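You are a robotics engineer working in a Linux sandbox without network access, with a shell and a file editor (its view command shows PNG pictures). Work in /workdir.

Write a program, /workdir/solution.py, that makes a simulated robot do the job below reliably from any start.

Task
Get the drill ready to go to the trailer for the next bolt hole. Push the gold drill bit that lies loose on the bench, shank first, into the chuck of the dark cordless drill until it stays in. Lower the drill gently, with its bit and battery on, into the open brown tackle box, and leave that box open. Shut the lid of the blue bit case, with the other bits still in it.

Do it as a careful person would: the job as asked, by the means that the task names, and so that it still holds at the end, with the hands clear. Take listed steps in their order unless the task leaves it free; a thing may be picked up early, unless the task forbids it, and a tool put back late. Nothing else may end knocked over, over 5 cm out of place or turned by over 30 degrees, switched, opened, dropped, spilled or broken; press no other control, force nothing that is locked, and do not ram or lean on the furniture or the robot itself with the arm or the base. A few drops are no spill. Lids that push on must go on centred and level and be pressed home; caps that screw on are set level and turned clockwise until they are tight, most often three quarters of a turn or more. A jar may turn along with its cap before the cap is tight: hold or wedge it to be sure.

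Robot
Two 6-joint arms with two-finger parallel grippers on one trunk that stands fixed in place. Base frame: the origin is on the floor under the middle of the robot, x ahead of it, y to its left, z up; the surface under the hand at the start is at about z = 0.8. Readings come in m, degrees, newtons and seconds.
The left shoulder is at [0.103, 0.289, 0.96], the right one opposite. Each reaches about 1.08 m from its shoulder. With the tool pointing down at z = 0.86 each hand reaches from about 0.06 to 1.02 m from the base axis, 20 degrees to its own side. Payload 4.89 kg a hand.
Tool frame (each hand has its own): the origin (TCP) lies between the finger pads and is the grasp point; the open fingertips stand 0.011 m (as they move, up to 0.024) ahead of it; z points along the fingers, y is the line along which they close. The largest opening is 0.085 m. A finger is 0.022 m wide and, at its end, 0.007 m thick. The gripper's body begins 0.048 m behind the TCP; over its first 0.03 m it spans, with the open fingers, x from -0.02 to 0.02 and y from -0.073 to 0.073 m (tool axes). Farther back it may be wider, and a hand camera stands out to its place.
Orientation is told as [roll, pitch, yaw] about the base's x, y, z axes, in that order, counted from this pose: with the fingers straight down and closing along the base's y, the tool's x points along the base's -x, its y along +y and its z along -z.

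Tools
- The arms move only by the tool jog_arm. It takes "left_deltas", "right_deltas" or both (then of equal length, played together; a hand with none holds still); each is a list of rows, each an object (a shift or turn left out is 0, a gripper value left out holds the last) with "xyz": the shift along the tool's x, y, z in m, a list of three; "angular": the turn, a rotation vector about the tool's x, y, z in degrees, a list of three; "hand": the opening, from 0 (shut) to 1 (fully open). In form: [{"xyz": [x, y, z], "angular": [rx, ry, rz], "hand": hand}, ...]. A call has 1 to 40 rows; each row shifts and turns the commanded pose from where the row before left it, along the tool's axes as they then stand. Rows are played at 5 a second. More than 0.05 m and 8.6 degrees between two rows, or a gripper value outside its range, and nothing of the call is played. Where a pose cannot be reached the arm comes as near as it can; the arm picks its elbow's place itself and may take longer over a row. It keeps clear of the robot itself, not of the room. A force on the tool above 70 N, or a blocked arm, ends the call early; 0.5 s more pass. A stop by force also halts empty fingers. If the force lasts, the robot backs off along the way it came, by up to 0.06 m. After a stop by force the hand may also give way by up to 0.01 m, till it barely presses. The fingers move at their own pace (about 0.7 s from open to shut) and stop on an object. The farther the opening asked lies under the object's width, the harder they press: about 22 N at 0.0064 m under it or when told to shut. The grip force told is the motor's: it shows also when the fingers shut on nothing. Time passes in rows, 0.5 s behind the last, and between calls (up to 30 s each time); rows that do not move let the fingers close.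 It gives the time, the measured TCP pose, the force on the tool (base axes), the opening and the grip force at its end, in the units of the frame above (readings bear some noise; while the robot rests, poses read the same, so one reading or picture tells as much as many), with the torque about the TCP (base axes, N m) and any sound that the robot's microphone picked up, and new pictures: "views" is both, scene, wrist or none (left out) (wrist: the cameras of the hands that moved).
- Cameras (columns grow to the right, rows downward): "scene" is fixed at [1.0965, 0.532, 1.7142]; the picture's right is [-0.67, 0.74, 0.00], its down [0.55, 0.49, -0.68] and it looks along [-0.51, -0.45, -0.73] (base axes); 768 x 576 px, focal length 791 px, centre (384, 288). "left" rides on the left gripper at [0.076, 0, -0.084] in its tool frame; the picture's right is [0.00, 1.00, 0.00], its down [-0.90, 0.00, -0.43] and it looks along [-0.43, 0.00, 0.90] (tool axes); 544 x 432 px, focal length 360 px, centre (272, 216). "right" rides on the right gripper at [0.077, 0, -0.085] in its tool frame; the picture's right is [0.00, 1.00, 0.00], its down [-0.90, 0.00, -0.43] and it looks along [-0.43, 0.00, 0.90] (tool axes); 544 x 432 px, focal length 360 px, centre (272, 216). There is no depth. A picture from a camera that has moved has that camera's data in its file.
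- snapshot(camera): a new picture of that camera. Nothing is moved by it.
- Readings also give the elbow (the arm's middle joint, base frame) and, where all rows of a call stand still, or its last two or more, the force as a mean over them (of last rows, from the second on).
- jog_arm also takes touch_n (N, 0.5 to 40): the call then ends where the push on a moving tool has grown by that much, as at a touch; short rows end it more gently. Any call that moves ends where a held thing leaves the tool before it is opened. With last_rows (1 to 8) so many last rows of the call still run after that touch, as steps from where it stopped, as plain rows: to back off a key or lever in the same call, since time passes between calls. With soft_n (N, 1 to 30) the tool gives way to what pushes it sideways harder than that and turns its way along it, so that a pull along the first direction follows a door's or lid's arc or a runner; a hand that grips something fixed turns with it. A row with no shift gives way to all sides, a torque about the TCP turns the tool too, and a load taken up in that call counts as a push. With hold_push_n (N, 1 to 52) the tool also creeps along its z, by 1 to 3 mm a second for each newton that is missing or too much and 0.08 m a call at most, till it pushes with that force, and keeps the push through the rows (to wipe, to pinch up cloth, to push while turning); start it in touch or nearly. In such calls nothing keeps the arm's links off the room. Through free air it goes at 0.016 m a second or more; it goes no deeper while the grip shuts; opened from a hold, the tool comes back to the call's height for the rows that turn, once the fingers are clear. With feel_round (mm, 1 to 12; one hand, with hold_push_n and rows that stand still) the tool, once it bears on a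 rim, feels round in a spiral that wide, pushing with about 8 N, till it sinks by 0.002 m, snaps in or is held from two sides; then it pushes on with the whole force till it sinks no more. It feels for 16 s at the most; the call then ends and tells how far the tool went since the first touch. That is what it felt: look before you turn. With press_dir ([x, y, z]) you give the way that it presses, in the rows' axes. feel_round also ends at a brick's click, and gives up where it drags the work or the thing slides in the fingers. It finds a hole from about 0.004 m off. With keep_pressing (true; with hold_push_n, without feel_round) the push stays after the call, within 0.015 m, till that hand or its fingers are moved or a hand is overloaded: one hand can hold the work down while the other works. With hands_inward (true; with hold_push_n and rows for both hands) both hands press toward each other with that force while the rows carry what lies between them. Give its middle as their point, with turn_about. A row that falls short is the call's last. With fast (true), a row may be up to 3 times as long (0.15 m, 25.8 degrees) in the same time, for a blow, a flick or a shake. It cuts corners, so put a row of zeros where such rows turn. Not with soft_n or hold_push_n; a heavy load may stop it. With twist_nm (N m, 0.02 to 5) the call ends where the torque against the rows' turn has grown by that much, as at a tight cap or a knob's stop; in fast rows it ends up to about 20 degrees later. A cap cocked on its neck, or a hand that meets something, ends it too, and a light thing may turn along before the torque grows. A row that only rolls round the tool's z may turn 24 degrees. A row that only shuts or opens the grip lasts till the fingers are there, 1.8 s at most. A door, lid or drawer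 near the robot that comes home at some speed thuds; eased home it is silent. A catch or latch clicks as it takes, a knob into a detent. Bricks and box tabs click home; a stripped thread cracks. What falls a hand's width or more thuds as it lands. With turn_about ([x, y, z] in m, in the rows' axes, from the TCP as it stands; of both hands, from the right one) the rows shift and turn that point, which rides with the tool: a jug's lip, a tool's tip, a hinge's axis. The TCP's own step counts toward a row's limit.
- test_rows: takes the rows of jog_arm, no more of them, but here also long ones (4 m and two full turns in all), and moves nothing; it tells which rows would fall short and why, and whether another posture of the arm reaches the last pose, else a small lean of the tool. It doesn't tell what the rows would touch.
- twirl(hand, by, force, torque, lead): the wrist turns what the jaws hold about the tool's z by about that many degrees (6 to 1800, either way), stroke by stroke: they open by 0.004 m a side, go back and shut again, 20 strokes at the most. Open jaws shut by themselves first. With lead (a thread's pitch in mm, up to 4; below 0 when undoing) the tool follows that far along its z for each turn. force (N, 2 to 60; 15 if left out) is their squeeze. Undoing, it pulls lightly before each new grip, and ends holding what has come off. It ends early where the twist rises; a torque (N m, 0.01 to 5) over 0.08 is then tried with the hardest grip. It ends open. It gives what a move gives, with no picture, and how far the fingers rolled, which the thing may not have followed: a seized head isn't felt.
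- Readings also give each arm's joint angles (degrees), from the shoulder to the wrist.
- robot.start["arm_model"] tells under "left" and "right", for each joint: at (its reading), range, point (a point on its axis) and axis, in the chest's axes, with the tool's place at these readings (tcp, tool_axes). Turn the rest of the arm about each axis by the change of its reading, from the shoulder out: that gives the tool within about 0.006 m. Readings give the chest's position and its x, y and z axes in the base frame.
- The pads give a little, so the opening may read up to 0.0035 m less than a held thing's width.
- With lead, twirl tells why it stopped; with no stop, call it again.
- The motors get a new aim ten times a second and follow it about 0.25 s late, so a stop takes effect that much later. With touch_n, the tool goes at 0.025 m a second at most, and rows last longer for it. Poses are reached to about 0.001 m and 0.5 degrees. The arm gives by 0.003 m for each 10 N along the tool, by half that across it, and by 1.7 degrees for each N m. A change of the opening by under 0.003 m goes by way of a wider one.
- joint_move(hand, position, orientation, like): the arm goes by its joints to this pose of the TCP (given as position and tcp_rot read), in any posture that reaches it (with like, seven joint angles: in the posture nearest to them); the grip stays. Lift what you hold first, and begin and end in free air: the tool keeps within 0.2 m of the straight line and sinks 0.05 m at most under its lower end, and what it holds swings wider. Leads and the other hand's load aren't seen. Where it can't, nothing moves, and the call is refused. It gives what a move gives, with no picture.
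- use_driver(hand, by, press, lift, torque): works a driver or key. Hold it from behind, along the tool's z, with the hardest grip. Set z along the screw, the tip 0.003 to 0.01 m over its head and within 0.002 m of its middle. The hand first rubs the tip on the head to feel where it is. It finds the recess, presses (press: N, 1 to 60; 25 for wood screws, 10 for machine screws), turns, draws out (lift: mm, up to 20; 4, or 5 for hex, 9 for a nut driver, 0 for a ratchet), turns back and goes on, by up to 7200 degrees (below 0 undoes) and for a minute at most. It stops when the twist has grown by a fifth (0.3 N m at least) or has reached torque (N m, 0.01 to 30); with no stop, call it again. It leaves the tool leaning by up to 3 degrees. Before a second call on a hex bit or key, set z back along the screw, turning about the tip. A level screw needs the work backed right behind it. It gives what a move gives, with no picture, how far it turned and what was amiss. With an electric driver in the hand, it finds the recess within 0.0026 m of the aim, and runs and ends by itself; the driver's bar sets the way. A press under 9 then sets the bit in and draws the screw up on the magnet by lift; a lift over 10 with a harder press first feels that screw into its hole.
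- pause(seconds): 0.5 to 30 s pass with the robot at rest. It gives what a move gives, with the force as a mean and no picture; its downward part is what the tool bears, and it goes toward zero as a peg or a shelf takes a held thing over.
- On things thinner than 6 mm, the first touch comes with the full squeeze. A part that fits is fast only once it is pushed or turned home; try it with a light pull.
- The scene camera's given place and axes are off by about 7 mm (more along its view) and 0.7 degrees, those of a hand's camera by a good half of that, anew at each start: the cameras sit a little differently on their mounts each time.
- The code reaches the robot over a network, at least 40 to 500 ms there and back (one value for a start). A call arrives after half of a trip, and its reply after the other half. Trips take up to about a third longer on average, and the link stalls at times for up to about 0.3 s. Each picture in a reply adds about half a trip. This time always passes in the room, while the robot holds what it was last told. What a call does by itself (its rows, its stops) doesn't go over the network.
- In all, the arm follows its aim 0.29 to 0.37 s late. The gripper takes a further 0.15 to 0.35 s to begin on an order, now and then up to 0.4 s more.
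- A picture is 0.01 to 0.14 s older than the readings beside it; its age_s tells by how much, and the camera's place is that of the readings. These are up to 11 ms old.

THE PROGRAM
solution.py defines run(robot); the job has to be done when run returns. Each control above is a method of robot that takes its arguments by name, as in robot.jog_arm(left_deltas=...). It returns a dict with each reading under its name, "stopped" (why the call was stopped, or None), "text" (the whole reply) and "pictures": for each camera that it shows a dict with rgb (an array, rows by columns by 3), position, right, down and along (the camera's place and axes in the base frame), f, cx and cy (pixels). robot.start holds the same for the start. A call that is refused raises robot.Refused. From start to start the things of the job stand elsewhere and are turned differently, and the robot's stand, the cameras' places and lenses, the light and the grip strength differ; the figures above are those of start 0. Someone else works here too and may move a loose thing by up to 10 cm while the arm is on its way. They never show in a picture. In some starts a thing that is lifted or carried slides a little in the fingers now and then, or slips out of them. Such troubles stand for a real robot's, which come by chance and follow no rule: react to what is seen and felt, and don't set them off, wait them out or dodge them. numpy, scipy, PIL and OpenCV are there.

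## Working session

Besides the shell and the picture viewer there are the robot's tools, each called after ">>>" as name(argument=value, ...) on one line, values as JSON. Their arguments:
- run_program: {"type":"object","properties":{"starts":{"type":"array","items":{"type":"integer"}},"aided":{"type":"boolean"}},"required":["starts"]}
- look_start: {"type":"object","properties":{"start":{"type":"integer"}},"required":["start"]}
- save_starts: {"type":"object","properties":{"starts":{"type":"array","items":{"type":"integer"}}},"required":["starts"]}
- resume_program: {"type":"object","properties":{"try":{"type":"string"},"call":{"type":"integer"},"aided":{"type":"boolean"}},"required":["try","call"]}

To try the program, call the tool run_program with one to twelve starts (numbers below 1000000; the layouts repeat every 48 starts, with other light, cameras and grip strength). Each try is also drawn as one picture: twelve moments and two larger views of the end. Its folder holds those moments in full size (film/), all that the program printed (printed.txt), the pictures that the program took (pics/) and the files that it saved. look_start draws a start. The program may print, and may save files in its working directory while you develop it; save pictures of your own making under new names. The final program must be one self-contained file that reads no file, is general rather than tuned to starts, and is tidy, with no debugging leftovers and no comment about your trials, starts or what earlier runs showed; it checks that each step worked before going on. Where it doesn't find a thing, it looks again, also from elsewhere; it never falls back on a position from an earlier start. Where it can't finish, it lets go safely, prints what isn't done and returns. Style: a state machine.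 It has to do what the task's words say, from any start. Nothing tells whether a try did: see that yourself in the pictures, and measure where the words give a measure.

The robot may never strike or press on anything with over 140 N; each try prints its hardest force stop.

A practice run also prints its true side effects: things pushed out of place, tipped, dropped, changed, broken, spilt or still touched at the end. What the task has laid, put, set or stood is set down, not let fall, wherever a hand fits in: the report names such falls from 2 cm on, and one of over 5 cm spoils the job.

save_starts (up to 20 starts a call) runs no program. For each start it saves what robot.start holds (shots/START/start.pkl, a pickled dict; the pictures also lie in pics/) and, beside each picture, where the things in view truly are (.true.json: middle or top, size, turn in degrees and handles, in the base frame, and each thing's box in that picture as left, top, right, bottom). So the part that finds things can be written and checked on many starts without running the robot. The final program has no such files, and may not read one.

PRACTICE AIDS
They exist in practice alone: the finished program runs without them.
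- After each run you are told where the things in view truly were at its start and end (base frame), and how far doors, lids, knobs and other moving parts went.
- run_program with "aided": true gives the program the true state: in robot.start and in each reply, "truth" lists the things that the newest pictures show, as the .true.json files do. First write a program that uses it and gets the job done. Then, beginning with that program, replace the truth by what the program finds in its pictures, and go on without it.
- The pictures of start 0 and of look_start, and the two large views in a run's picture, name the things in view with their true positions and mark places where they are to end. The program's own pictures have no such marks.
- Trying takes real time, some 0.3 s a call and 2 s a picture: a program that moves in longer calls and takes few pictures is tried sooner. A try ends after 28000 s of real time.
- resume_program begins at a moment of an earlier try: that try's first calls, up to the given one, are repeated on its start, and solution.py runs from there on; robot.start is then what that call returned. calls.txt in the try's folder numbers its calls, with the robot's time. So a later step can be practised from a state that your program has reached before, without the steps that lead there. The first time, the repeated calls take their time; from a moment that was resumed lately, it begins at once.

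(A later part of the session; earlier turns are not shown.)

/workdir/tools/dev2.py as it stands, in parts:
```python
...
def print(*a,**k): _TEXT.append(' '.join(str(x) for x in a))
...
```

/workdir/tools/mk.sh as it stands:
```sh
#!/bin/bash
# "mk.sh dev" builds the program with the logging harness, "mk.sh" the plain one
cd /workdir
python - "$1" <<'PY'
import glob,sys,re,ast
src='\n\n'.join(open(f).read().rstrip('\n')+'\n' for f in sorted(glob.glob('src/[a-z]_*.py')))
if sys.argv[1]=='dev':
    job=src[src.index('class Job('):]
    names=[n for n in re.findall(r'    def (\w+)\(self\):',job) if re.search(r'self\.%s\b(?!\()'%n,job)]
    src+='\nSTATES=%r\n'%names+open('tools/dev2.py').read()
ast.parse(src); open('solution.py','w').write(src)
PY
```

```bash
cd /workdir; wc -l src/*.py; cat src/j_job.py
```

```text
   133 src/a_geometry.py
    95 src/b_arm.py
   114 src/c_things.py
   155 src/d_plan.py
   100 src/e_driver.py
   234 src/f_views.py
   313 src/g_find.py
   310 src/h_tasks.py
   277 src/i_lookout.py
   374 src/j_job.py
  2105 total
# ======================================================================================
# The job as a state machine: each state is a method that returns the next one.
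# ======================================================================================

MOST_SETBACKS, MOST_STEPS = 14, 120
SHUT_ANGLE = 4.0
DRILL_WEIGHT = 13.0
GIVE = 0.0002  # about how far the arm yields to a newton
PROBES = [apply(turn(EZ, angle), radius * EX) for radius, step in ((0, 360), (0.003, 60), (0.0056, 30))
          for angle in range(0, 360, step)]
LEANING_TIP = np.array([0, -0.004, BIT_LENGTH - CHUCK_DEPTH + 0.001])  # of a bit that is loose in the chuck
BACKWARDS = pose(np.outer(np.arange(6) * -0.01, EZ))
DEEPER = pose(0.005 * EZ)  # a bit that stands free is taken farther from the fingertips than one that lies


class Job(Lookout):
    """`fast`, `stowed` and `shut` tell which of the three steps are done; `way_out` holds, for a hand
    in a tight place, the track by which it leaves."""

    def __init__(self, robot):
        super().__init__(robot)
        self.setbacks, self.way_out = 0, {hand: [] for hand in HANDS}
        self.take = self.leave = self.bit_plan = None
        self.fumbled = self.snapped = self.fast = self.stowed = self.shut = False

    def run(self):
        state = self.get_ready
        for _ in range(MOST_STEPS):
            try:
                state = state()
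            except Exception as trouble:
                print(f"Setback: {trouble}")
                self.setbacks += 1
                state = self.recover
            if state is None or self.setbacks > MOST_SETBACKS + 4:
                break
        self.finish()

    # ---- Getting the picture and deciding ----

    def get_ready(self):
        """Lifts both hands above all that may stand on the bench and opens them."""
        for hand in HANDS:
            self.lead(hand, [pose((SAFE_HEIGHT - self.tool(hand)[2, 3]) * EZ) @ self.tool(hand)], 1.0)
            self.grip(hand, FULL_OPENING)
        return self.survey

    def survey(self):
        """Finds all things anew, and with them how much of the job is done."""
        hands, self.stowed = self.free_hands(), False
        if self.scene is None:
            views = self.explore(LOOKOUTS[0] + LOOKOUTS[1 + self.setbacks % 2] * (self.setbacks > 0))
        else:
            views = self.look_round(hands, LOOKOUTS[0])
        missing = set(self.locate_all(hands, views)) - {"bit"}
        if self.load is not None:
            return self.decide
        if missing:
            self.scene, self.setbacks = None, self.setbacks + 2
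            raise Setback("not found: " + ", ".join(missing))
        self.scene = replace(self.scene, fitted=self.scene.bit is None and self.sees_bit_in_chuck(views))
        if self.fast and not self.scene.fitted:
            self.fast = False
            raise Setback("the bit is not seen in the chuck")
        self.stowed = self.fast and self.boxed("drill")
        return self.decide

    def decide(self):
        """Chooses the next step. What is still in a hand after a setback is first set down."""
        giving_up = self.setbacks >= MOST_SETBACKS
        if self.holds("bit"):
            return self.lay_bit_down
        if self.holds("drill"):
            self.leave = self.scene.best_leaving(self.take, self.fumbled or giving_up)
            return self.carry_drill
        self.park(*HANDS)
        if giving_up or (self.stowed and self.shut):
            return None
        if self.stowed:
            return self.shut_case
        if self.scene.fitted and not self.fast and self.scene.drill.rest == ON_BACK:
            return self.retake_bit
        self.setbacks += 4 * (self.scene.bit is None and not self.scene.fitted)
        move = self.scene.best_move()
        if move is not None:
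            self.take, self.leave = move
            return self.take_drill
        self.bit_plan = self.scene.best_bit_grasp()[1] if self.scene.drill.rest == ON_BACK else None
        if self.bit_plan is None:
            raise Setback("no way to go on was found")
        return self.pick_bit

    def recover(self):
        """Sees whether the load is still held and backs out of where the trouble was. Later plans avoid
        that place, until trouble with both hands parked shows that no other plan is left."""
        if self.load is not None:
            self.force(self.load.hand)
            if self.opening(self.load.hand) < (0.02 if self.holds("drill") else 0.004):
                self.load = None
        if self.scene is not None:
            away = [(hand, self.tool(hand)) for hand in HANDS if gap(self.tool(hand), PARKED[hand])[0] > 0.05]
            self.scene = replace(self.scene, mishaps=(*self.scene.mishaps, *away) if away else ())
        for hand in HANDS:
            try:
                self.back_out(hand, touch_n=14)
            finally:
                self.way_out[hand] = []
        return self.get_ready if self.scene is None else self.survey

    def enter(self, hand, track):
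        """Goes down a track that leads away from a tight place, and keeps it as the way out."""
        self.way_out[hand] = track
        self.glide(hand, track[::-1])

    def back_out(self, hand, touch_n=8):
        """Leaves a tight place by the way that was kept for it."""
        if len(self.way_out[hand]):
            self.glide(hand, self.rest_of(hand, self.way_out[hand]), touch_n + DRILL_WEIGHT * self.holds("drill"))
        self.way_out[hand] = []

    # ---- The bit ----

    def pick_bit(self):
        """Pinches the lying bit, after two close looks on the way down to it."""
        hand, track = self.bit_plan
        planned = self.scene.bit
        self.grip(hand, BIT_OPENING)
        self.go(hand, track[-1])
        view = self.look(hand)
        self.check_scene(other_hand(hand), [view])
        for lowest in (1, 0):
            bit = refined(self.scene.bit, [view], self.hulls_but("bit"), reaches=(14, 8, 4, 3))
            self.note(shank_first(bit, [view], self.hulls_but("bit")))
            if bit.support < LEAST_SUPPORT or shift_between(self.scene.bit, planned) > 0.015:
                raise Setback("the bit does not lie as it was taken to")
            way = self.scene.bit.frame @ inverse(planned.frame) @ track
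            self.way_out[hand] = way
            self.glide(hand, way[:0:-1] if lowest else way[1::-1])
            self.settle(hand, way[lowest])
            view = self.look(hand) if lowest else None
        self.pinch_bit(hand, inverse(self.tool(hand)) @ self.scene.bit.frame)
        self.back_out(hand)
        return self.present_bit

    def pinch_bit(self, hand, held):
        """Shuts the fingers on the bit, which they centre between them."""
        self.grip(hand, 0)
        if not 0.005 < self.opening(hand) < 0.013:
            self.grip(hand, BIT_OPENING)
            raise Setback("the fingers missed the bit")
        self.load = Load(hand, "bit", pose(-held[1, 3] * EY) @ held)

    def lay_bit_down(self):
        """Puts the bit back on the bench, from where it can be taken with a known hold."""
        hand = self.load.hand
        self.park(other_hand(hand))
        track = self.scene.best_bit_place(hand, self.load.pose)
        if track is None:
            raise Setback("there is no place for the bit")
        self.go(hand, track[-1])
        self.enter(hand, track[1:])
        self.follow(hand, [pose(-0.002 * EZ) @ track[0]], step=0.002, touch_n=3)
        self.grip(hand, 0.013, BIT_OPENING)
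        self.load = None
        self.back_out(hand)
        return self.survey

    def present_bit(self):
        """Brings the bit's shank in front of the chuck."""
        hand, axis = self.load.hand, self.scene.drill.frame[:3, 2]
        self.park(other_hand(hand))
        cost, tool = self.scene.best_insertion(hand, self.load.pose, self.tool(hand))
        if not np.isfinite(cost):
            raise Setback("the chuck is out of reach")
        self.go(hand, pose(STAND_OFF * axis) @ tool)
        self.check_scene(other_hand(hand), [self.look(hand)])
        return self.insert_bit

    def find_chuck(self, idle):
        """The chuck's pose, from slanting views of its hole that lie far apart."""
        drill, views = self.scene.drill.frame, []

        def cost_of(rays):
            level = [unit(np.cross(ray, drill[:3, 2])) for ray in (rays, *[view.frame[:3, 2] for view in views])]
            off_slant = np.maximum(np.abs(rays @ drill[:3, 2] + 0.76) - 0.12, 0)
            return 25 * off_slant + sum(5 * np.abs(level[0] @ earlier) for earlier in level[1:])

        for count in range(4):
            views += self.look_at(idle, drill[:3, 3], cost_of)
            chuck = centred_on_hole(drill, views)
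            if count and chuck is not None:
                return chuck
        raise Setback("the chuck's hole is not seen")

    def insert_bit(self):
        """Lowers the shank into the chuck; where it lands on the rim, it lifts it and tries a little beside."""
        hand = self.load.hand
        chuck = self.find_chuck(other_hand(hand))
        self.park(other_hand(hand))
        axis, clear, rim = chuck[:3, 2], 0.018, 0.0
        mouth = aimed(chuck[:3, 3], axis, self.load_frame()[:3, 0]) @ inverse(self.load.pose)
        self.enter(hand, raised(mouth, [clear, STAND_OFF], axis))
        for aside in PROBES:
            aim = pose(chuck[:3, :3] @ aside) @ mouth
            self.settle(hand, pose(clear * axis) @ aim)
            self.way_out[hand] = raised(aim, np.arange(-0.03, STAND_OFF, 0.01), axis)
            if not self.follow(hand, [pose(-(CHUCK_DEPTH + 0.008) * axis) @ aim], step=0.002, touch_n=3):
                raise Setback("the bit went past the chuck")
            self.push_in(hand, axis, 4.5, steps=25)
            height = (self.tool(hand) - aim)[:3, 3] @ axis
            if rim - height > CHUCK_DEPTH / 2:
                return self.press_bit
            rim = max(rim, height)
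            clear = rim + 0.006
            self.follow(hand, [pose((clear - height) * axis) @ self.tool(hand)], step=0.003)
        raise Setback("the bit missed the chuck's mouth")

    def push_in(self, hand, axis, newtons, steps):
        """Inches against an axis, giving way to side forces, up to a force or a snap; tells whether it snapped."""
        side = np.zeros(3)
        for _ in range(steps):
            force = self.inch(hand, -0.0012 * axis + GIVE * side)
            side = force - (force @ axis) * axis
            if "snap" in self.reading["text"] or force @ axis > newtons:
                break
        return "snap" in self.reading["text"]

    def retake_bit(self):
        """Takes hold of a bit that stands in the chuck but has not been tried there."""
        held = inverse(bit_grasps(BIT_RESTS[0])[0][0] @ DEEPER) @ BIT_RESTS[0]
        loose = replace(self.scene, fitted=False)
        options = {hand: loose.best_insertion(hand, held, self.tool(hand)) for hand in HANDS}
        hand = min(HANDS, key=lambda hand: options[hand][0])
        track = pose(-CHUCK_DEPTH * loose.drill.frame[:3, 2]) @ options[hand][1] @ BACKWARDS
        self.grip(hand, BIT_OPENING)
        self.go(hand, track[-1])
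        self.enter(hand, track)
        self.pinch_bit(hand, held)
        self.scene, self.snapped = loose, False
        return self.try_bit

    def press_bit(self):
        """Pushes the bit home, unless it slides through the fingers first."""
        hand, axis = self.load.hand, self.scene.drill.frame[:3, 2]
        self.way_out[hand] = raised(self.tool(hand), np.arange(0, 0.07, 0.01), axis)
        self.snapped = self.push_in(hand, axis, 20, steps=8)
        return self.try_bit if self.snapped else self.press_tip

    def press_tip(self):
        """Lets go of the bit, presses on its tip with the side of the shut fingers and takes hold again."""
        hand, held, drill = self.load.hand, self.load.pose, self.scene.drill.frame
        holding, axis = self.tool(hand), drill[:3, 2]
        on_tip = pose(apply(drill, LEANING_TIP + PAD_HALF_WIDTH * EZ), holding[:3, :3]) @ pose(-0.006 * EZ)
        self.grip(hand, BIT_OPENING)
        self.load, track = None, line(holding, pose(0.02 * axis) @ on_tip)
        self.way_out[hand] = track
        self.glide(hand, track)
        self.grip(hand, 0)
        if not self.follow(hand, [pose(-0.006 * axis) @ on_tip], step=0.002, touch_n=3):
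            raise Setback("the fingers missed the bit's tip")
        self.snapped = self.push_in(hand, axis, 20, steps=12)
        self.follow(hand, track[-1:], step=0.003)
        self.grip(hand, BIT_OPENING)
        self.enter(hand, [holding @ DEEPER, *track])
        self.pinch_bit(hand, inverse(DEEPER) @ held)
        return self.try_bit

    def try_bit(self):
        """Tries the bit with a light pull, a firmer one if no snap was heard, and lets go of it."""
        hand, axis = self.load.hand, self.scene.drill.frame[:3, 2]
        self.way_out[hand] = raised(self.tool(hand), np.arange(0, 0.07, 0.01), axis)
        deepest = self.tool(hand)[:3, 3]
        while self.inch(hand, 0.001 * axis) @ axis > (-1.8 if self.snapped else -3.5):
            if (self.tool(hand)[:3, 3] - deepest) @ axis > 0.006:
                raise Setback("the bit does not stay in the chuck")
        self.inch(hand, -0.001 * axis)
        self.grip(hand, BIT_OPENING)
        self.load, self.fast, self.scene = None, True, replace(self.scene, bit=None, fitted=True)
        self.way_out[hand] = self.tool(hand) @ BACKWARDS
        self.back_out(hand)
        return self.survey

    # ---- The drill ----

    def take_drill(self):
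        """Grips the drill's handle, clear of the trigger, and lifts it."""
        hand, grip = self.take.hand, self.take.grip
        self.grip(hand, grip.opening)
        self.go(hand, self.take.empty[-1])
        views = self.check_scene(other_hand(hand), [self.look(hand)])
        self.note(refined(self.scene.drill, views, self.hulls_but("drill"), reaches=(6, 4, 3), firmness=5))
        self.take = take = least([self.scene.hold(hand, grip, self.scene.drill), (50, self.take)])[1]
        self.enter(hand, take.empty)
        self.settle(hand, take.empty[0])
        self.grip(hand, 0)
        if abs(self.opening(hand) - grip.width) > 0.006:
            self.grip(hand, grip.opening)
            raise Setback("the fingers missed the drill's handle")
        self.load, self.way_out[hand], self.fumbled = Load(hand, "drill", inverse(grip.tool)), take.loaded, False
        self.back_out(hand)
        if self.force(hand)[2] > -0.6 * DRILL_WEIGHT:
            raise Setback("the drill did not come up")
        return self.carry_drill

    def carry_drill(self):
        """Brings the drill over its new place and makes sure that this is still free."""
        hand = self.load.hand
        self.park(other_hand(hand))
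        self.go(hand, self.leave.loaded[-1])
        self.check_scene(other_hand(hand))
        return self.set_drill_down

    def set_drill_down(self):
        """Lowers the drill until its weight is off the hand, and only then lets go. It may touch down
        early, as it may have slid in the fingers."""
        hand, leave, self.fumbled = self.load.hand, self.leave, True
        self.enter(hand, leave.loaded[4:])
        self.way_out[hand] = leave.loaded
        self.follow(hand, [*leave.loaded[3::-1], pose(-0.012 * EZ) @ leave.loaded[0]], step=0.002, touch_n=5)
        if not any(self.inch(hand, -0.0012 * EZ)[2] > -1.5 for _ in range(50)):
            raise Setback("nothing took the drill's weight")
        self.grip(hand, *np.linspace(leave.grip.width + 0.002, leave.grip.opening, 5))
        self.load, self.way_out[hand] = None, leave.empty
        self.note(leave.drill)
        self.back_out(hand)
        return self.survey

    # ---- The case ----

    def shut_case(self):
        """Pushes the lid over, then feels and looks that it lies flat on the case."""
        case = self.scene.case
        tracks, own = lid_tracks(case)
        costs = np.array([own + shortage(self.scene.space(hand, 0, skip=["case"], touched=case.blocks[:1])
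                                         .room_at(tracks).min(axis=1)) for hand in HANDS])
        if not np.isfinite(costs.min()):
            raise Setback("the case's lid is out of reach")
        h, k = np.unravel_index(costs.argmin(), costs.shape)
        hand, track = HANDS[h], tracks[k]
        self.grip(hand, 0)
        self.go(hand, track[0])
        self.check_scene(other_hand(hand), [self.look(hand)])
        self.enter(hand, track[2::-1])
        self.way_out[hand] = track[::-1]
        self.glide(hand, track[3:-1], touch_n=8)
        self.follow(hand, [pose(-0.006 * EZ) @ track[-1]], step=0.002, touch_n=5)
        height = self.tool(hand)[2, 3] - track[-1][2, 3]
        self.way_out[hand] = raised(self.tool(hand), [0, 0.04, 0.08])
        self.note(Thing("case", (*case.place[:3], 0.0)))
        self.back_out(hand)
        self.grip(hand, FULL_OPENING)
        following = self.survey()
        self.shut = abs(height) < 0.004 and abs(self.scene.case.place[3]) < SHUT_ANGLE
        if not self.shut:
            raise Setback("the case's lid is not shut")
        return following

    # ---- The end ----

    def finish(self):
        """Sets down, right where it is, what could not be put anywhere else, and tells how far the job got."""
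        if self.load is not None:
            hand, start = self.load.hand, self.tool(self.load.hand)
            if self.follow(hand, [pose((BENCH_Z - start[2, 3]) * EZ) @ start], step=0.005, touch_n=8):
                self.grip(hand, FULL_OPENING if self.holds("drill") else BIT_OPENING)
                self.follow(hand, [self.tool(hand) @ pose(-0.08 * EZ)], step=0.005, touch_n=8)
        done = {"put the bit into the chuck": self.fast, "lower the drill into the box": self.stowed,
                "shut the bit case": self.shut}
        undone = [step for step, is_done in done.items() if not is_done]
        print("Not done: " + "; ".join(undone) + "." if undone else "The job is done.")


def run(robot):
    Job(robot).run()
```

View /workdir/runs/054_start418521/film.png

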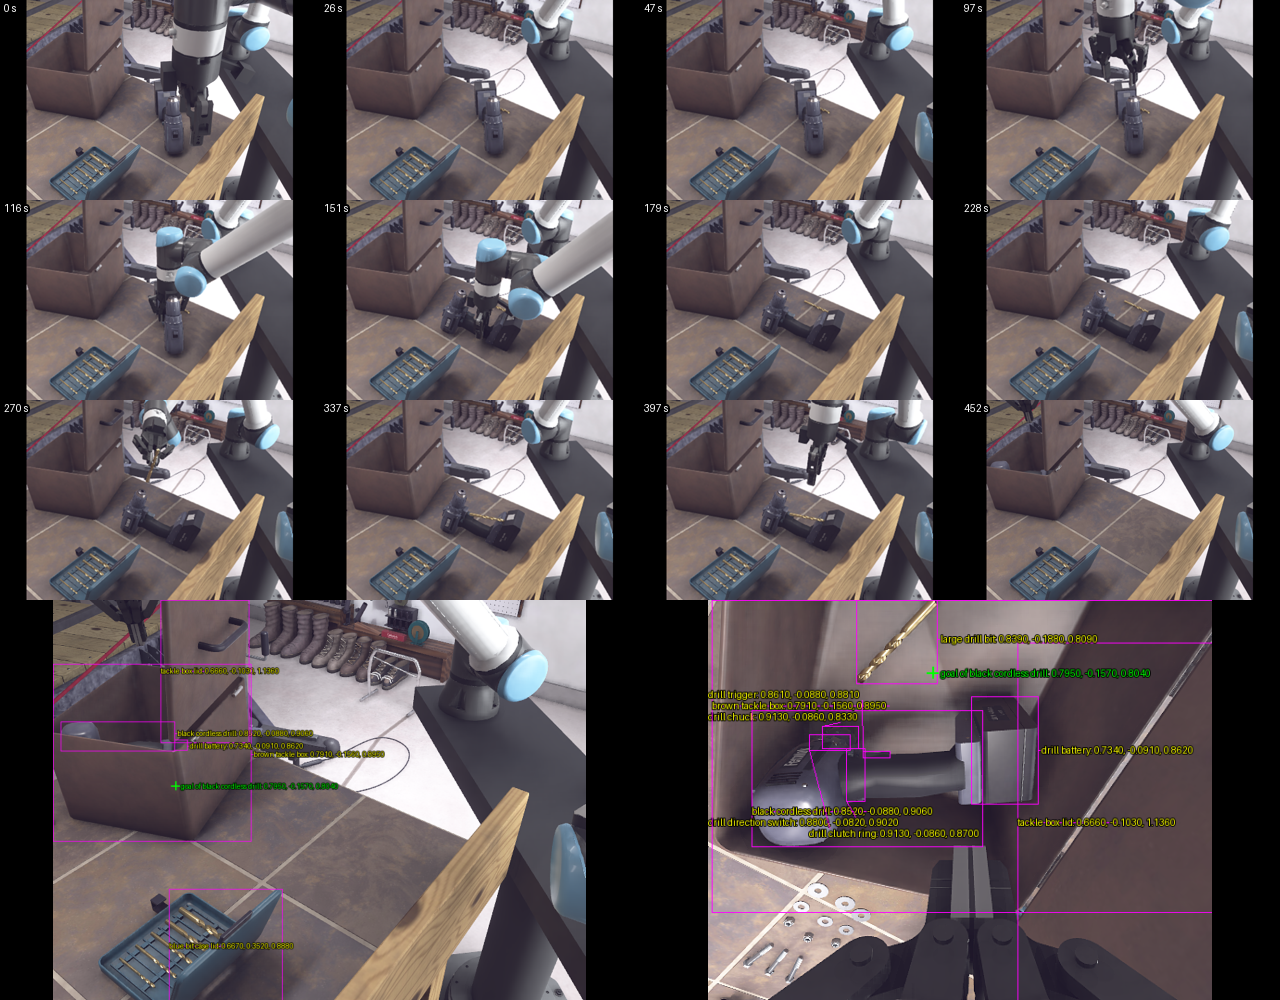

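```bash
cd /workdir; cat src/i_lookout.py src/e_driver.py; ls runs/054_start418521 runs/054_start418521/film; cat tmp/x9.py | head -40
```

```text
# ======================================================================================
# Looking and getting about: keeps the scene up to date and moves the arms through it.
# ======================================================================================

UNEXPLORED = [block((0.3, -0.7, 0.6), (1.5, 0.7, 1.0)), block((0.45, -0.55, 0.6), (1.5, 0.12, 1.31))]
SAFE_HEIGHT = 1.36
SLIDE = 0.035  # how much lower than it was taken the drill may come to hang
# Places to look from, as (x, y, z, yaw, pitch) of the left hand; each further round takes the next ones.
LOOKOUTS = [[(0.58, 0.40, 1.36, -80, 0), (0.48, 0.06, 1.36, 10, 0)],
            [(0.34, 0.14, 1.36, -20, -8), (0.68, 0.20, 1.37, -40, 15)],
            [(0.42, 0.28, 1.42, -60, -15), (0.76, 0.20, 1.37, -10, 28)]]
LEAST_SUPPORT, FAIR_SUPPORT, GOOD_SUPPORT = 0.4, 0.6, 0.7
LEAST_BIT_SCORE, LEAST_BIT_SIGN = 0.3, 0.085


@dataclass(frozen=True)
class Load:
    """What a hand holds, and that thing's pose in the tool frame."""

    hand: str
    kind: str
    pose: np.ndarray


def shift_between(one, other):
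    """How far the farthest corner of a thing lies from its counterpart."""
    return np.linalg.norm(np.vstack(one.hulls) - np.vstack(other.hulls), axis=1).max()


class Lookout(Driver):
    """Knows the scene (None until it is explored) and the load, if a hand holds one."""

    def __init__(self, robot):
        super().__init__(robot)
        self.cameras = {hand: Camera() for hand in HANDS}
        self.scene, self.load = None, None

    def holds(self, kind):
        return self.load is not None and self.load.kind == kind

    def free_hands(self):
        return [hand for hand in HANDS if self.load is None or self.load.hand != hand]

    def load_frame(self):
        return self.tool(self.load.hand) @ self.load.pose

    def space(self, hand):
        """The room for one arm as things stand, with what either hand holds."""
        partner, options = other_hand(hand), {}
        if self.scene is None:
            return Space(hand, UNEXPLORED + grown(arm_blocks(partner, self.tool(partner)), ARMS_APART),
                         self.opening(hand))
        if self.load is not None:
            drill = self.holds("drill")
            if self.load.hand == hand:
                options["load"] = carried(self.scene.drill_spheres() if drill else BIT_SPHERES, self.load.pose)
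            else:
                options["extra"] = moved(BLOCKS[self.load.kind], self.load_frame()) + moved(
                    [BIT_BLOCK] * self.scene.fitted, self.load_frame() @ SEATED)
            options["skip"] = ["drill"] * drill
        return self.scene.space(hand, self.opening(hand), self.tool(partner), **options)

    def route(self, space, goal):
        """A path for a hand, or None. Where that can be done, the bit is carried over the bare bench,
        and the drill so high that it may slide down in the fingers."""
        start = self.tool(space.hand)
        if space.hand not in self.free_hands():
            def margin(tools):
                if self.holds("drill"):
                    return np.minimum(space.room_at(pose(-SLIDE * EZ) @ tools), 0.018)
                return np.minimum(self.scene.over_bench(apply(tools @ self.load.pose, BIT_LENGTH / 2 * EZ)), 0.06)

            wanted = margin(np.array([start, goal])).min() - 0.008
            path = space.path(start, goal, (0.03, 0.01), lambda tools: margin(tools) > wanted)
            if path is not None:
                return path
        return space.path(start, goal)

    def travel(self, hand, goal):
        """Moves a hand to a pose through free air, feeling its way where it is tight; tells whether there is a way."""
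        if np.all(np.less(gap(self.tool(hand), goal), (0.002, 1))):
            return True
        space = self.space(hand)
        path = self.route(space, goal)
        if path is None:
            return False
        pace = 1.0 if hand in self.free_hands() else 0.6
        tight = binary_dilation(space.room_at(path) < 0.02, iterations=3)
        for stretch in np.split(np.arange(len(path)), 1 + np.nonzero(np.diff(tight))[0]):
            if tight[stretch[0]]:
                self.lead(hand, path[stretch], 0.12, step=0.01, angle=3, touch_n=6)
            else:
                self.lead(hand, path[stretch], step=0.04 * pace, angle=7.5 * pace)
        return True

    def go(self, hand, goal):
        if not self.travel(hand, goal):
            raise Setback(f"no way for the {hand} hand")

    def park(self, *hands):
        for hand in [hand for hand in hands if not self.travel(hand, PARKED[hand])]:
            self.go(hand, PARKED[hand])

    def look(self, hand):
        partner = other_hand(hand)
        self.reading = self.robot.pause(seconds=0.5)
        picture = self.robot.snapshot(camera=hand)["pictures"][hand]
        view = View(self.cameras[hand], picture, self.opening(hand),
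                    arm_hulls(partner, self.tool(partner), self.opening(partner)))
        self.drift[hand] = view.tool @ inverse(self.tool_as_read(hand))
        return view

    def look_round(self, hands, places):
        """Views from where the hands park and from further places high over the bench."""
        views = []
        self.park(*hands)
        for hand in hands:
            views.append(self.look(hand))
            for place in places:
                if self.travel(hand, hand_over(hand, *place)):
                    views.append(self.look(hand))
            self.park(hand)
        return views

    def look_at(self, hand, target, cost_of):
        """A close and unhindered view of a point, as a list of one or none; `cost_of` rates lines of sight."""
        options = itertools.product((0.26, 0.36, 0.5), range(0, 360, 15), (5, 20, 35, 50, 65))
        distance, bearing, tilt = np.array(list(options)).T
        sights = turn(EZ, bearing) @ turn(EY, -tilt) @ aimed((0, 0, 0), -EZ, EY)
        cameras = pose(target) @ sights @ pose(-np.outer(distance, EZ))
        tools, eyes = cameras @ inverse(CAMERA_MOUNT), cameras[:, :3, 3]
        partner = other_hand(hand)
        arm = arm_hulls(partner, self.tool(partner), self.opening(partner))
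        walls = [corners(solid) for solid in self.scene.box.blocks + self.scene.case.blocks[1:]]
        costs = 10 * distance + cost_of(cameras[:, :3, 2]) + shortage(self.space(hand).room_at(tools) - 0.025)
        for aside in 0.02 * np.vstack([np.eye(3), -np.eye(3)]):
            costs += 3 * blocked(target + aside, eyes, arm + walls) + blocked(target + aside, 2 * target - eyes, arm)
        for k in np.argsort(costs)[:6]:
            if np.isfinite(costs[k]) and self.travel(hand, tools[k]):
                return [self.look(hand)]
        return []

    def look_down_on(self, hands, thing):
        """Close views from straight above a thing's place."""
        views, target = [], np.array([*thing.place[:2], BOX_RIM - 0.02])
        for hand in hands:
            views += self.look_at(hand, target, lambda rays: 20 * (1 + rays[:, 2]))
            self.park(hand)
        return views

    def sees_bit_in_chuck(self, views):
        """Whether the bit stands in the chuck; where the views do not show it, the hands take closer ones."""
        drill, others, close = self.scene.drill.frame, self.hulls_but("drill"), []

        def cost_of(rays):
            return 8 * np.abs(rays @ drill[:3, 2]) + sum(6 * (rays @ view.frame[:3, 2]) ** 8 for view in close)

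        def seen():
            return any(bit_sign(drill, view, others) > LEAST_BIT_SIGN for view in views + close)

        for hand in HANDS * 2:
            if not seen():
                close += self.look_at(hand, apply(drill, 0.06 * EZ), cost_of)
                self.park(hand)
        return seen()

    def hulls_but(self, kind):
        """The hulls of what may hide a thing."""
        scene = self.scene
        things = [thing for thing in (scene.wood, scene.case) if thing.kind != kind]
        hulls = [hull for thing in things for hull in thing.hulls]
        hulls += [] if kind == "box" else [corners(solid) for solid in scene.box.blocks]
        frame = self.load_frame() if self.holds("drill") else scene.drill.frame
        return hulls + ([] if kind == "drill" else [apply(frame, hull) for hull in DRILL_HULLS])

    def loose_kinds(self):
        """The things that stand free and may be moved by someone else."""
        return [kind for kind in ["box", "case", "drill"] + ["bit"] * (not self.scene.fitted) if not self.holds(kind)]

    def boxed(self, kind):
        """Whether a thing is taken to lie in the box, whose walls hide much of it."""
        thing = getattr(self.scene, kind)
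        return kind in ("drill", "bit") and thing is not None and not self.holds(kind) and bool(
            self.scene.in_box(thing.frame, HANDLE_MIDDLE if kind == "drill" else BIT_LENGTH / 2 * EZ))

    def note(self, thing):
        self.scene = replace(self.scene, **{thing.kind: thing})

    def explore(self, places):
        """Calibrates the cameras and finds the large things from scratch; gives the views taken for it."""
        self.cameras = {hand: Camera() for hand in HANDS}
        calibration, views = Calibration(self.cameras.values()), self.look_round(HANDS, places)
        for camera in self.cameras.values():
            own = [view for view in views if view.camera is camera]
            camera.cast = colour_cast(own)
            calibration.add_fingers(own)
        calibration.solve()
        things = [find("wood", views)]
        for kind in ("box", "case", "drill"):
            things.append(find(kind, views, things[0], [hull for thing in things for hull in thing.hulls]))
        self.scene = Scene(**{thing.kind: thing for thing in things})
        on_bench = self.hulls_but("wood") + self.scene.box.hulls
        for view in views:
            calibration.add_bench(view, bare_bench(view, self.scene.wood, on_bench))
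        calibration.solve()
        for thing in things:
            self.note(refined(thing, views, self.hulls_but(thing.kind)))
        if min(self.scene.wood.support, self.scene.box.support) < LEAST_SUPPORT:
            self.scene = None
            raise Setback("the bench and the box are not plainly seen")
        return views

    def locate_bit(self, views):
        """Notes where the loose bit lies in the views, and tells whether it was seen."""
        others, drill = self.hulls_but("bit"), self.scene.drill
        standing = [apply(drill.frame @ SEATED, BIT_HULL)] * (drill.rest == ON_BACK)
        bit, score = find_bit(views, self.scene.wood, others + standing)
        bit = replace(bit, rest=int(self.scene.in_box(bit.frame, BIT_LENGTH / 2 * EZ)))
        bit = shank_first(refined(bit, views, others, reaches=(5, 3, 3)), views, others)
        self.scene = replace(self.scene, bit=bit if score > LEAST_BIT_SCORE else None)
        return self.scene.bit is not None

    def locate(self, kind, views, enough):
        """Notes where a thing is in the views, and tells whether enough of its outline was seen."""
        if kind == "bit":
            return self.locate_bit(views)
        known, others = getattr(self.scene, kind), self.hulls_but(kind)
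        thing = refined(known, views, others)
        if thing.support < (LEAST_SUPPORT if self.boxed(kind) else GOOD_SUPPORT):
            thing = find(kind, views, self.scene.wood, others, [thing])
        if thing.support < (LEAST_SUPPORT if self.boxed(kind) else enough):
            return False
        near = refined(known, views, others, reaches=(4, 3), firmness=5)
        if known.support > GOOD_SUPPORT and near.support > 0.8 * thing.support and shift_between(known, near) < 0.008:
            thing = replace(near, support=known.support)
        self.note(thing)
        return True

    def locate_all(self, hands, views):
        """Adds views from more and more places until all loose things are seen; gives the kinds that are not."""
        missing = self.loose_kinds()
        for places in LOOKOUTS:
            if places is not LOOKOUTS[0]:
                views += self.look_round(hands, places)
            if places is LOOKOUTS[1] or any(self.boxed(kind) for kind in missing):
                views += self.look_down_on(hands, self.scene.box)
            if places is LOOKOUTS[1] and "drill" in missing and not self.boxed("drill"):
                views += self.look_down_on(hands, self.scene.drill)
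            enough = LEAST_SUPPORT if places is LOOKOUTS[-1] else FAIR_SUPPORT
            missing = [kind for kind in missing if not self.locate(kind, views, enough)]
            if not missing:
                break
        return missing

    def in_place(self, kind, views):
        """Whether the views agree with where a thing is taken to be, or cannot tell."""
        thing = getattr(self.scene, kind)
        if thing is None:
            return True
        others = self.hulls_but(kind)
        if sum(len(outline(view, thing.hulls, others)[0]) for view in views) < 20:
            return True
        seen = refined(thing, views, others, reaches=(6, 4, 3), firmness=1)
        return seen.support > LEAST_SUPPORT and shift_between(thing, seen) < 0.012

    def check_scene(self, idle, views=()):
        """Has the idle hand make sure that nothing has been moved; gives the views taken for it."""
        views = [*views, self.look(idle)]
        doubtful = [kind for kind in self.loose_kinds() if not self.boxed(kind) and not self.in_place(kind, views)]
        if doubtful:
            before = self.scene
            self.locate_all([idle], views + self.look_round([idle], LOOKOUTS[0]))
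            for kind in doubtful:
                now = getattr(self.scene, kind)
                if now is None or shift_between(getattr(before, kind), now) > 0.012:
                    raise Setback(f"the {kind} is no longer where it was")
        return views
# ======================================================================================
# The robot's controls, in terms of poses.
# ======================================================================================

TOUCHED = "force on the tool changed"


class Setback(Exception):
    """A step did not work out; the state machine looks again and decides anew."""


def pieces(start, poses, length, degrees):
    """Poses split into stretches of about a length or a turn."""
    steps = [max(np.divide(gap(a, b), (length, degrees))) for a, b in zip([start, *poses], poses)]
    shares = np.cumsum(steps) * np.ceil(sum(steps)) / (sum(steps) + 1e-6)
    return np.split(np.asarray(poses), 1 + np.nonzero(np.diff(shares.astype(int)))[0])


class Driver:
    """Moves the arms along poses and keeps the newest readings. `drift` corrects a hand's readings
    by what its last picture told of its pose."""

    def __init__(self, robot):
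        self.robot, self.reading = robot, robot.start
        self.drift = {hand: np.eye(4) for hand in HANDS}

    def tool_as_read(self, hand):
        angles = Rotation.from_euler("xyz", self.reading[hand + "_tcp_rot"], degrees=True)
        return pose(self.reading[hand + "_position"], angles.as_matrix() @ TOOL_DOWN)

    def tool(self, hand):
        return self.drift[hand] @ self.tool_as_read(hand)

    def opening(self, hand):
        return self.reading[hand + "_gripper_width"]

    def force(self, hand):
        """The mean force on the tool at rest."""
        self.reading = self.robot.pause(seconds=0.8)
        return np.array(self.reading[hand + "_mean force"])

    def jog(self, hand, rows, **options):
        """Plays rows; gives the reason for a stop, or None."""
        for first in range(0, len(rows), 40):
            self.reading = self.robot.jog_arm(**{hand + "_deltas": rows[first:first + 40]}, **options)
            if self.reading["stopped"]:
                return self.reading["stopped"]
        return None

    def follow(self, hand, poses, step=0.04, angle=7.5, **options):
        """Leads the tool through poses, easing in and out; gives the reason for a stop, or None."""
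        track = [self.tool(hand)]
        for goal in poses:
            track.extend(line(track[-1], goal, step / 8, angle / 8))
        rows_to = np.cumsum([0] + [max(np.divide(gap(a, b), (step, angle))) for a, b in zip(track, track[1:])])
        marks, here = [], 0.0
        while here < rows_to[-1] - 1e-6:
            here += min(1.0, 0.35 + 0.5 * here, 0.25 + 0.4 * (rows_to[-1] - here))
            marks.append(min(np.searchsorted(rows_to, here - 1e-6), len(track) - 1))
        rows = []
        for a, b in zip([0] + marks, marks):
            rows.append({"xyz": apply(inverse(track[a]), track[b][:3, 3]).tolist(),
                         "angular": turn_between(track[a], track[b]).tolist()})
        return self.jog(hand, rows + [{}], **options)

    def lead(self, hand, poses, length=0.25, **options):
        """Follows poses piece by piece, so that errors do not add up. A stop is a setback, but a touch
        only if it is felt twice: a load that shifts in the fingers gives a jolt as well."""
        track = np.vstack([line(a, b) for a, b in zip([self.tool(hand), *poses], poses)])
        for piece in pieces(self.tool(hand), track, length, 250 * length):
            stop = self.follow(hand, piece, **options)
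            if stop and TOUCHED in stop:
                stop = self.follow(hand, self.rest_of(hand, piece), **options)
            if stop or np.any(np.greater(gap(self.tool(hand), piece[-1]), (0.015, 5))):
                raise Setback(stop or f"the {hand} hand fell short")

    def rest_of(self, hand, track):
        """The part of a track that still lies ahead of a hand."""
        nearest = np.argmin([np.dot(gap(self.tool(hand), step), (1, 0.002)) for step in track])
        return track[min(nearest + 1, len(track) - 1):]

    def glide(self, hand, poses, touch_n=5):
        """Follows poses slowly through a tight place; a touch is a setback."""
        self.lead(hand, poses, 0.06, step=0.005, angle=1.5, touch_n=touch_n)

    def settle(self, hand, goal, within=0.0007):
        """Takes out what a move has left of the way to its goal."""
        for _ in range(3):
            if np.any(np.greater(gap(self.tool(hand), goal), (within, 600 * within))):
                self.glide(hand, [goal])

    def inch(self, hand, shift):
        """A small step in the base's axes; gives the mean force after it."""
        stop = self.jog(hand, [{"xyz": (shift @ self.tool(hand)[:3, :3]).tolist()}] + [{}] * 4)
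        if stop:
            raise Setback(stop)
        return np.array(self.reading[hand + "_mean force"])

    def grip(self, hand, *openings):
        self.jog(hand, [{"hand": float(np.clip(opening / FULL_OPENING, 0, 1))} for opening in openings] + [{}])
runs/054_start418521:
calls.txt
film
film.png
pics
printed.txt
solution.py

runs/054_start418521/film:
00_0s.png
01_26s.png
02_47s.png
03_97s.png
04_116s.png
05_151s.png
06_179s.png
07_228s.png
08_270s.png
09_337s.png
10_397s.png
11_452s.png
def run(robot):
    j=Job(robot); h='right'
    j.force(h); r=j.reading
    print('t',r['time_s'],'f',r[h+'_mean force'],'w',r[h+'_gripper_width'],'q',r[h+'_joint angles'])
    F=j.tool(h)@inverse(FRONT_GRIP.tool)
    print('believed mouth',show(F),'chuck middle',apply(F,-0.0296*EZ).round(3)*1000)
    robot.snapshot(camera='right'); robot.snapshot(camera='scene')
```

View /workdir/runs/054_start418521/film/10_397s.png

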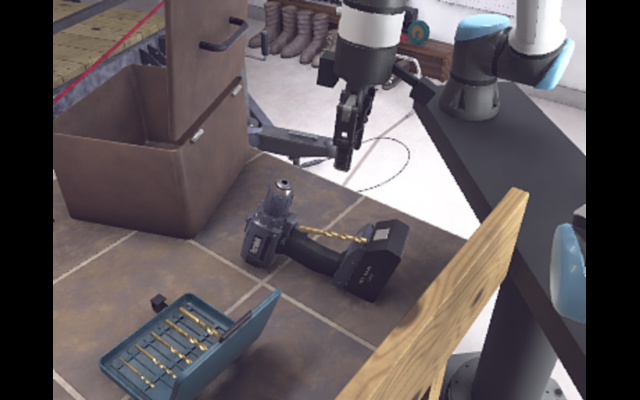

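View /workdir/runs/048_start418521/film.png

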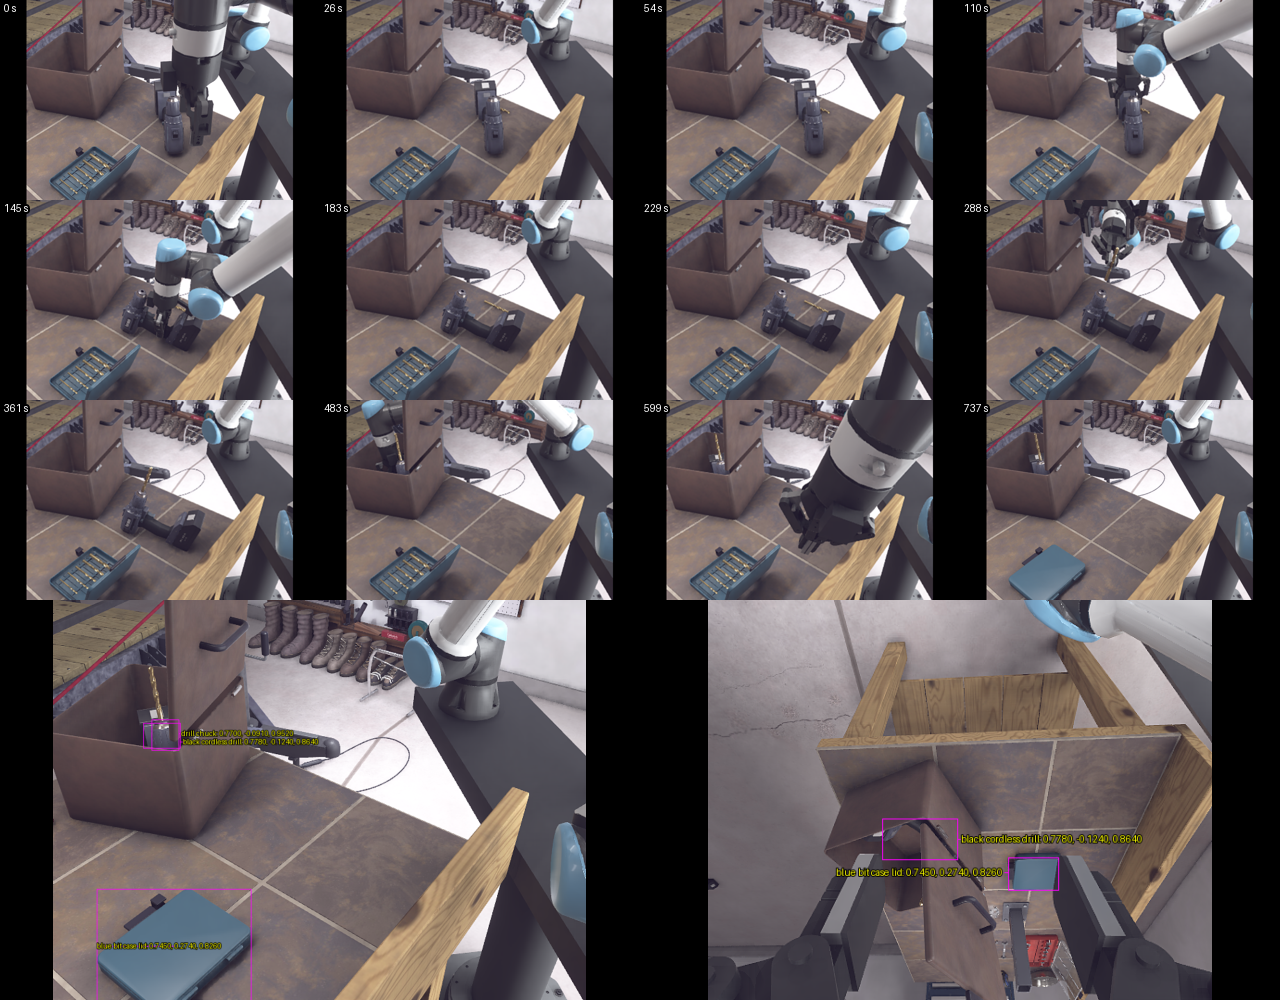

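```bash
cd /workdir; tools/mk.sh; wc -l solution.py; python3 -c "import ast,sys; ast.parse(open('solution.py').read()); print('ok')"; cp solution.py tmp/final_v2.py; cp -r src tmp/src_v8; diff tmp/final_v1.py tmp/final_v2.py; grep -n "truth\|open(\|pickle" solution.py
```

```text
2113 solution.py
ok
1466a1467
> SLIDE = 0.035  # how much lower than it was taken the drill may come to hang
1523c1524,1525
<         """A path for a hand, or None. The bit is carried over the bare bench where that can be done."""
---
>         """A path for a hand, or None. Where that can be done, the bit is carried over the bare bench,
>         and the drill so high that it may slide down in the fingers."""
1525c1527
<         if self.holds("bit") and self.load.hand == space.hand:
---
>         if space.hand not in self.free_hands():
1527c1529,1531
<                 return self.scene.over_bench(apply(tools @ self.load.pose, BIT_LENGTH / 2 * EZ))
---
>                 if self.holds("drill"):
>                     return np.minimum(space.room_at(pose(-SLIDE * EZ) @ tools), 0.018)
>                 return np.minimum(self.scene.over_bench(apply(tools @ self.load.pose, BIT_LENGTH / 2 * EZ)), 0.06)
1529c1533
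<             wanted = min(0.06, *margin(np.array([start, goal]))) - 0.008
---
>             wanted = margin(np.array([start, goal])).min() - 0.008
2049c2053,2054
<         """Lowers the drill until its weight is off the hand, and only then lets go."""
---
>         """Lowers the drill until its weight is off the hand, and only then lets go. It may touch down
>         early, as it may have slid in the fingers."""
2051c2056
<         self.enter(hand, leave.loaded[2:])
---
>         self.enter(hand, leave.loaded[4:])
2053,2054c2058,2059
<         self.follow(hand, [*leave.loaded[1::-1], pose(-0.012 * EZ) @ leave.loaded[0]], step=0.002, touch_n=5)
<         if not any(self.inch(hand, -0.0012 * EZ)[2] > -1.5 for _ in range(35)):
---
>         self.follow(hand, [*leave.loaded[3::-1], pose(-0.012 * EZ) @ leave.loaded[0]], step=0.002, touch_n=5)
>         if not any(self.inch(hand, -0.0012 * EZ)[2] > -1.5 for _ in range(50)):
```

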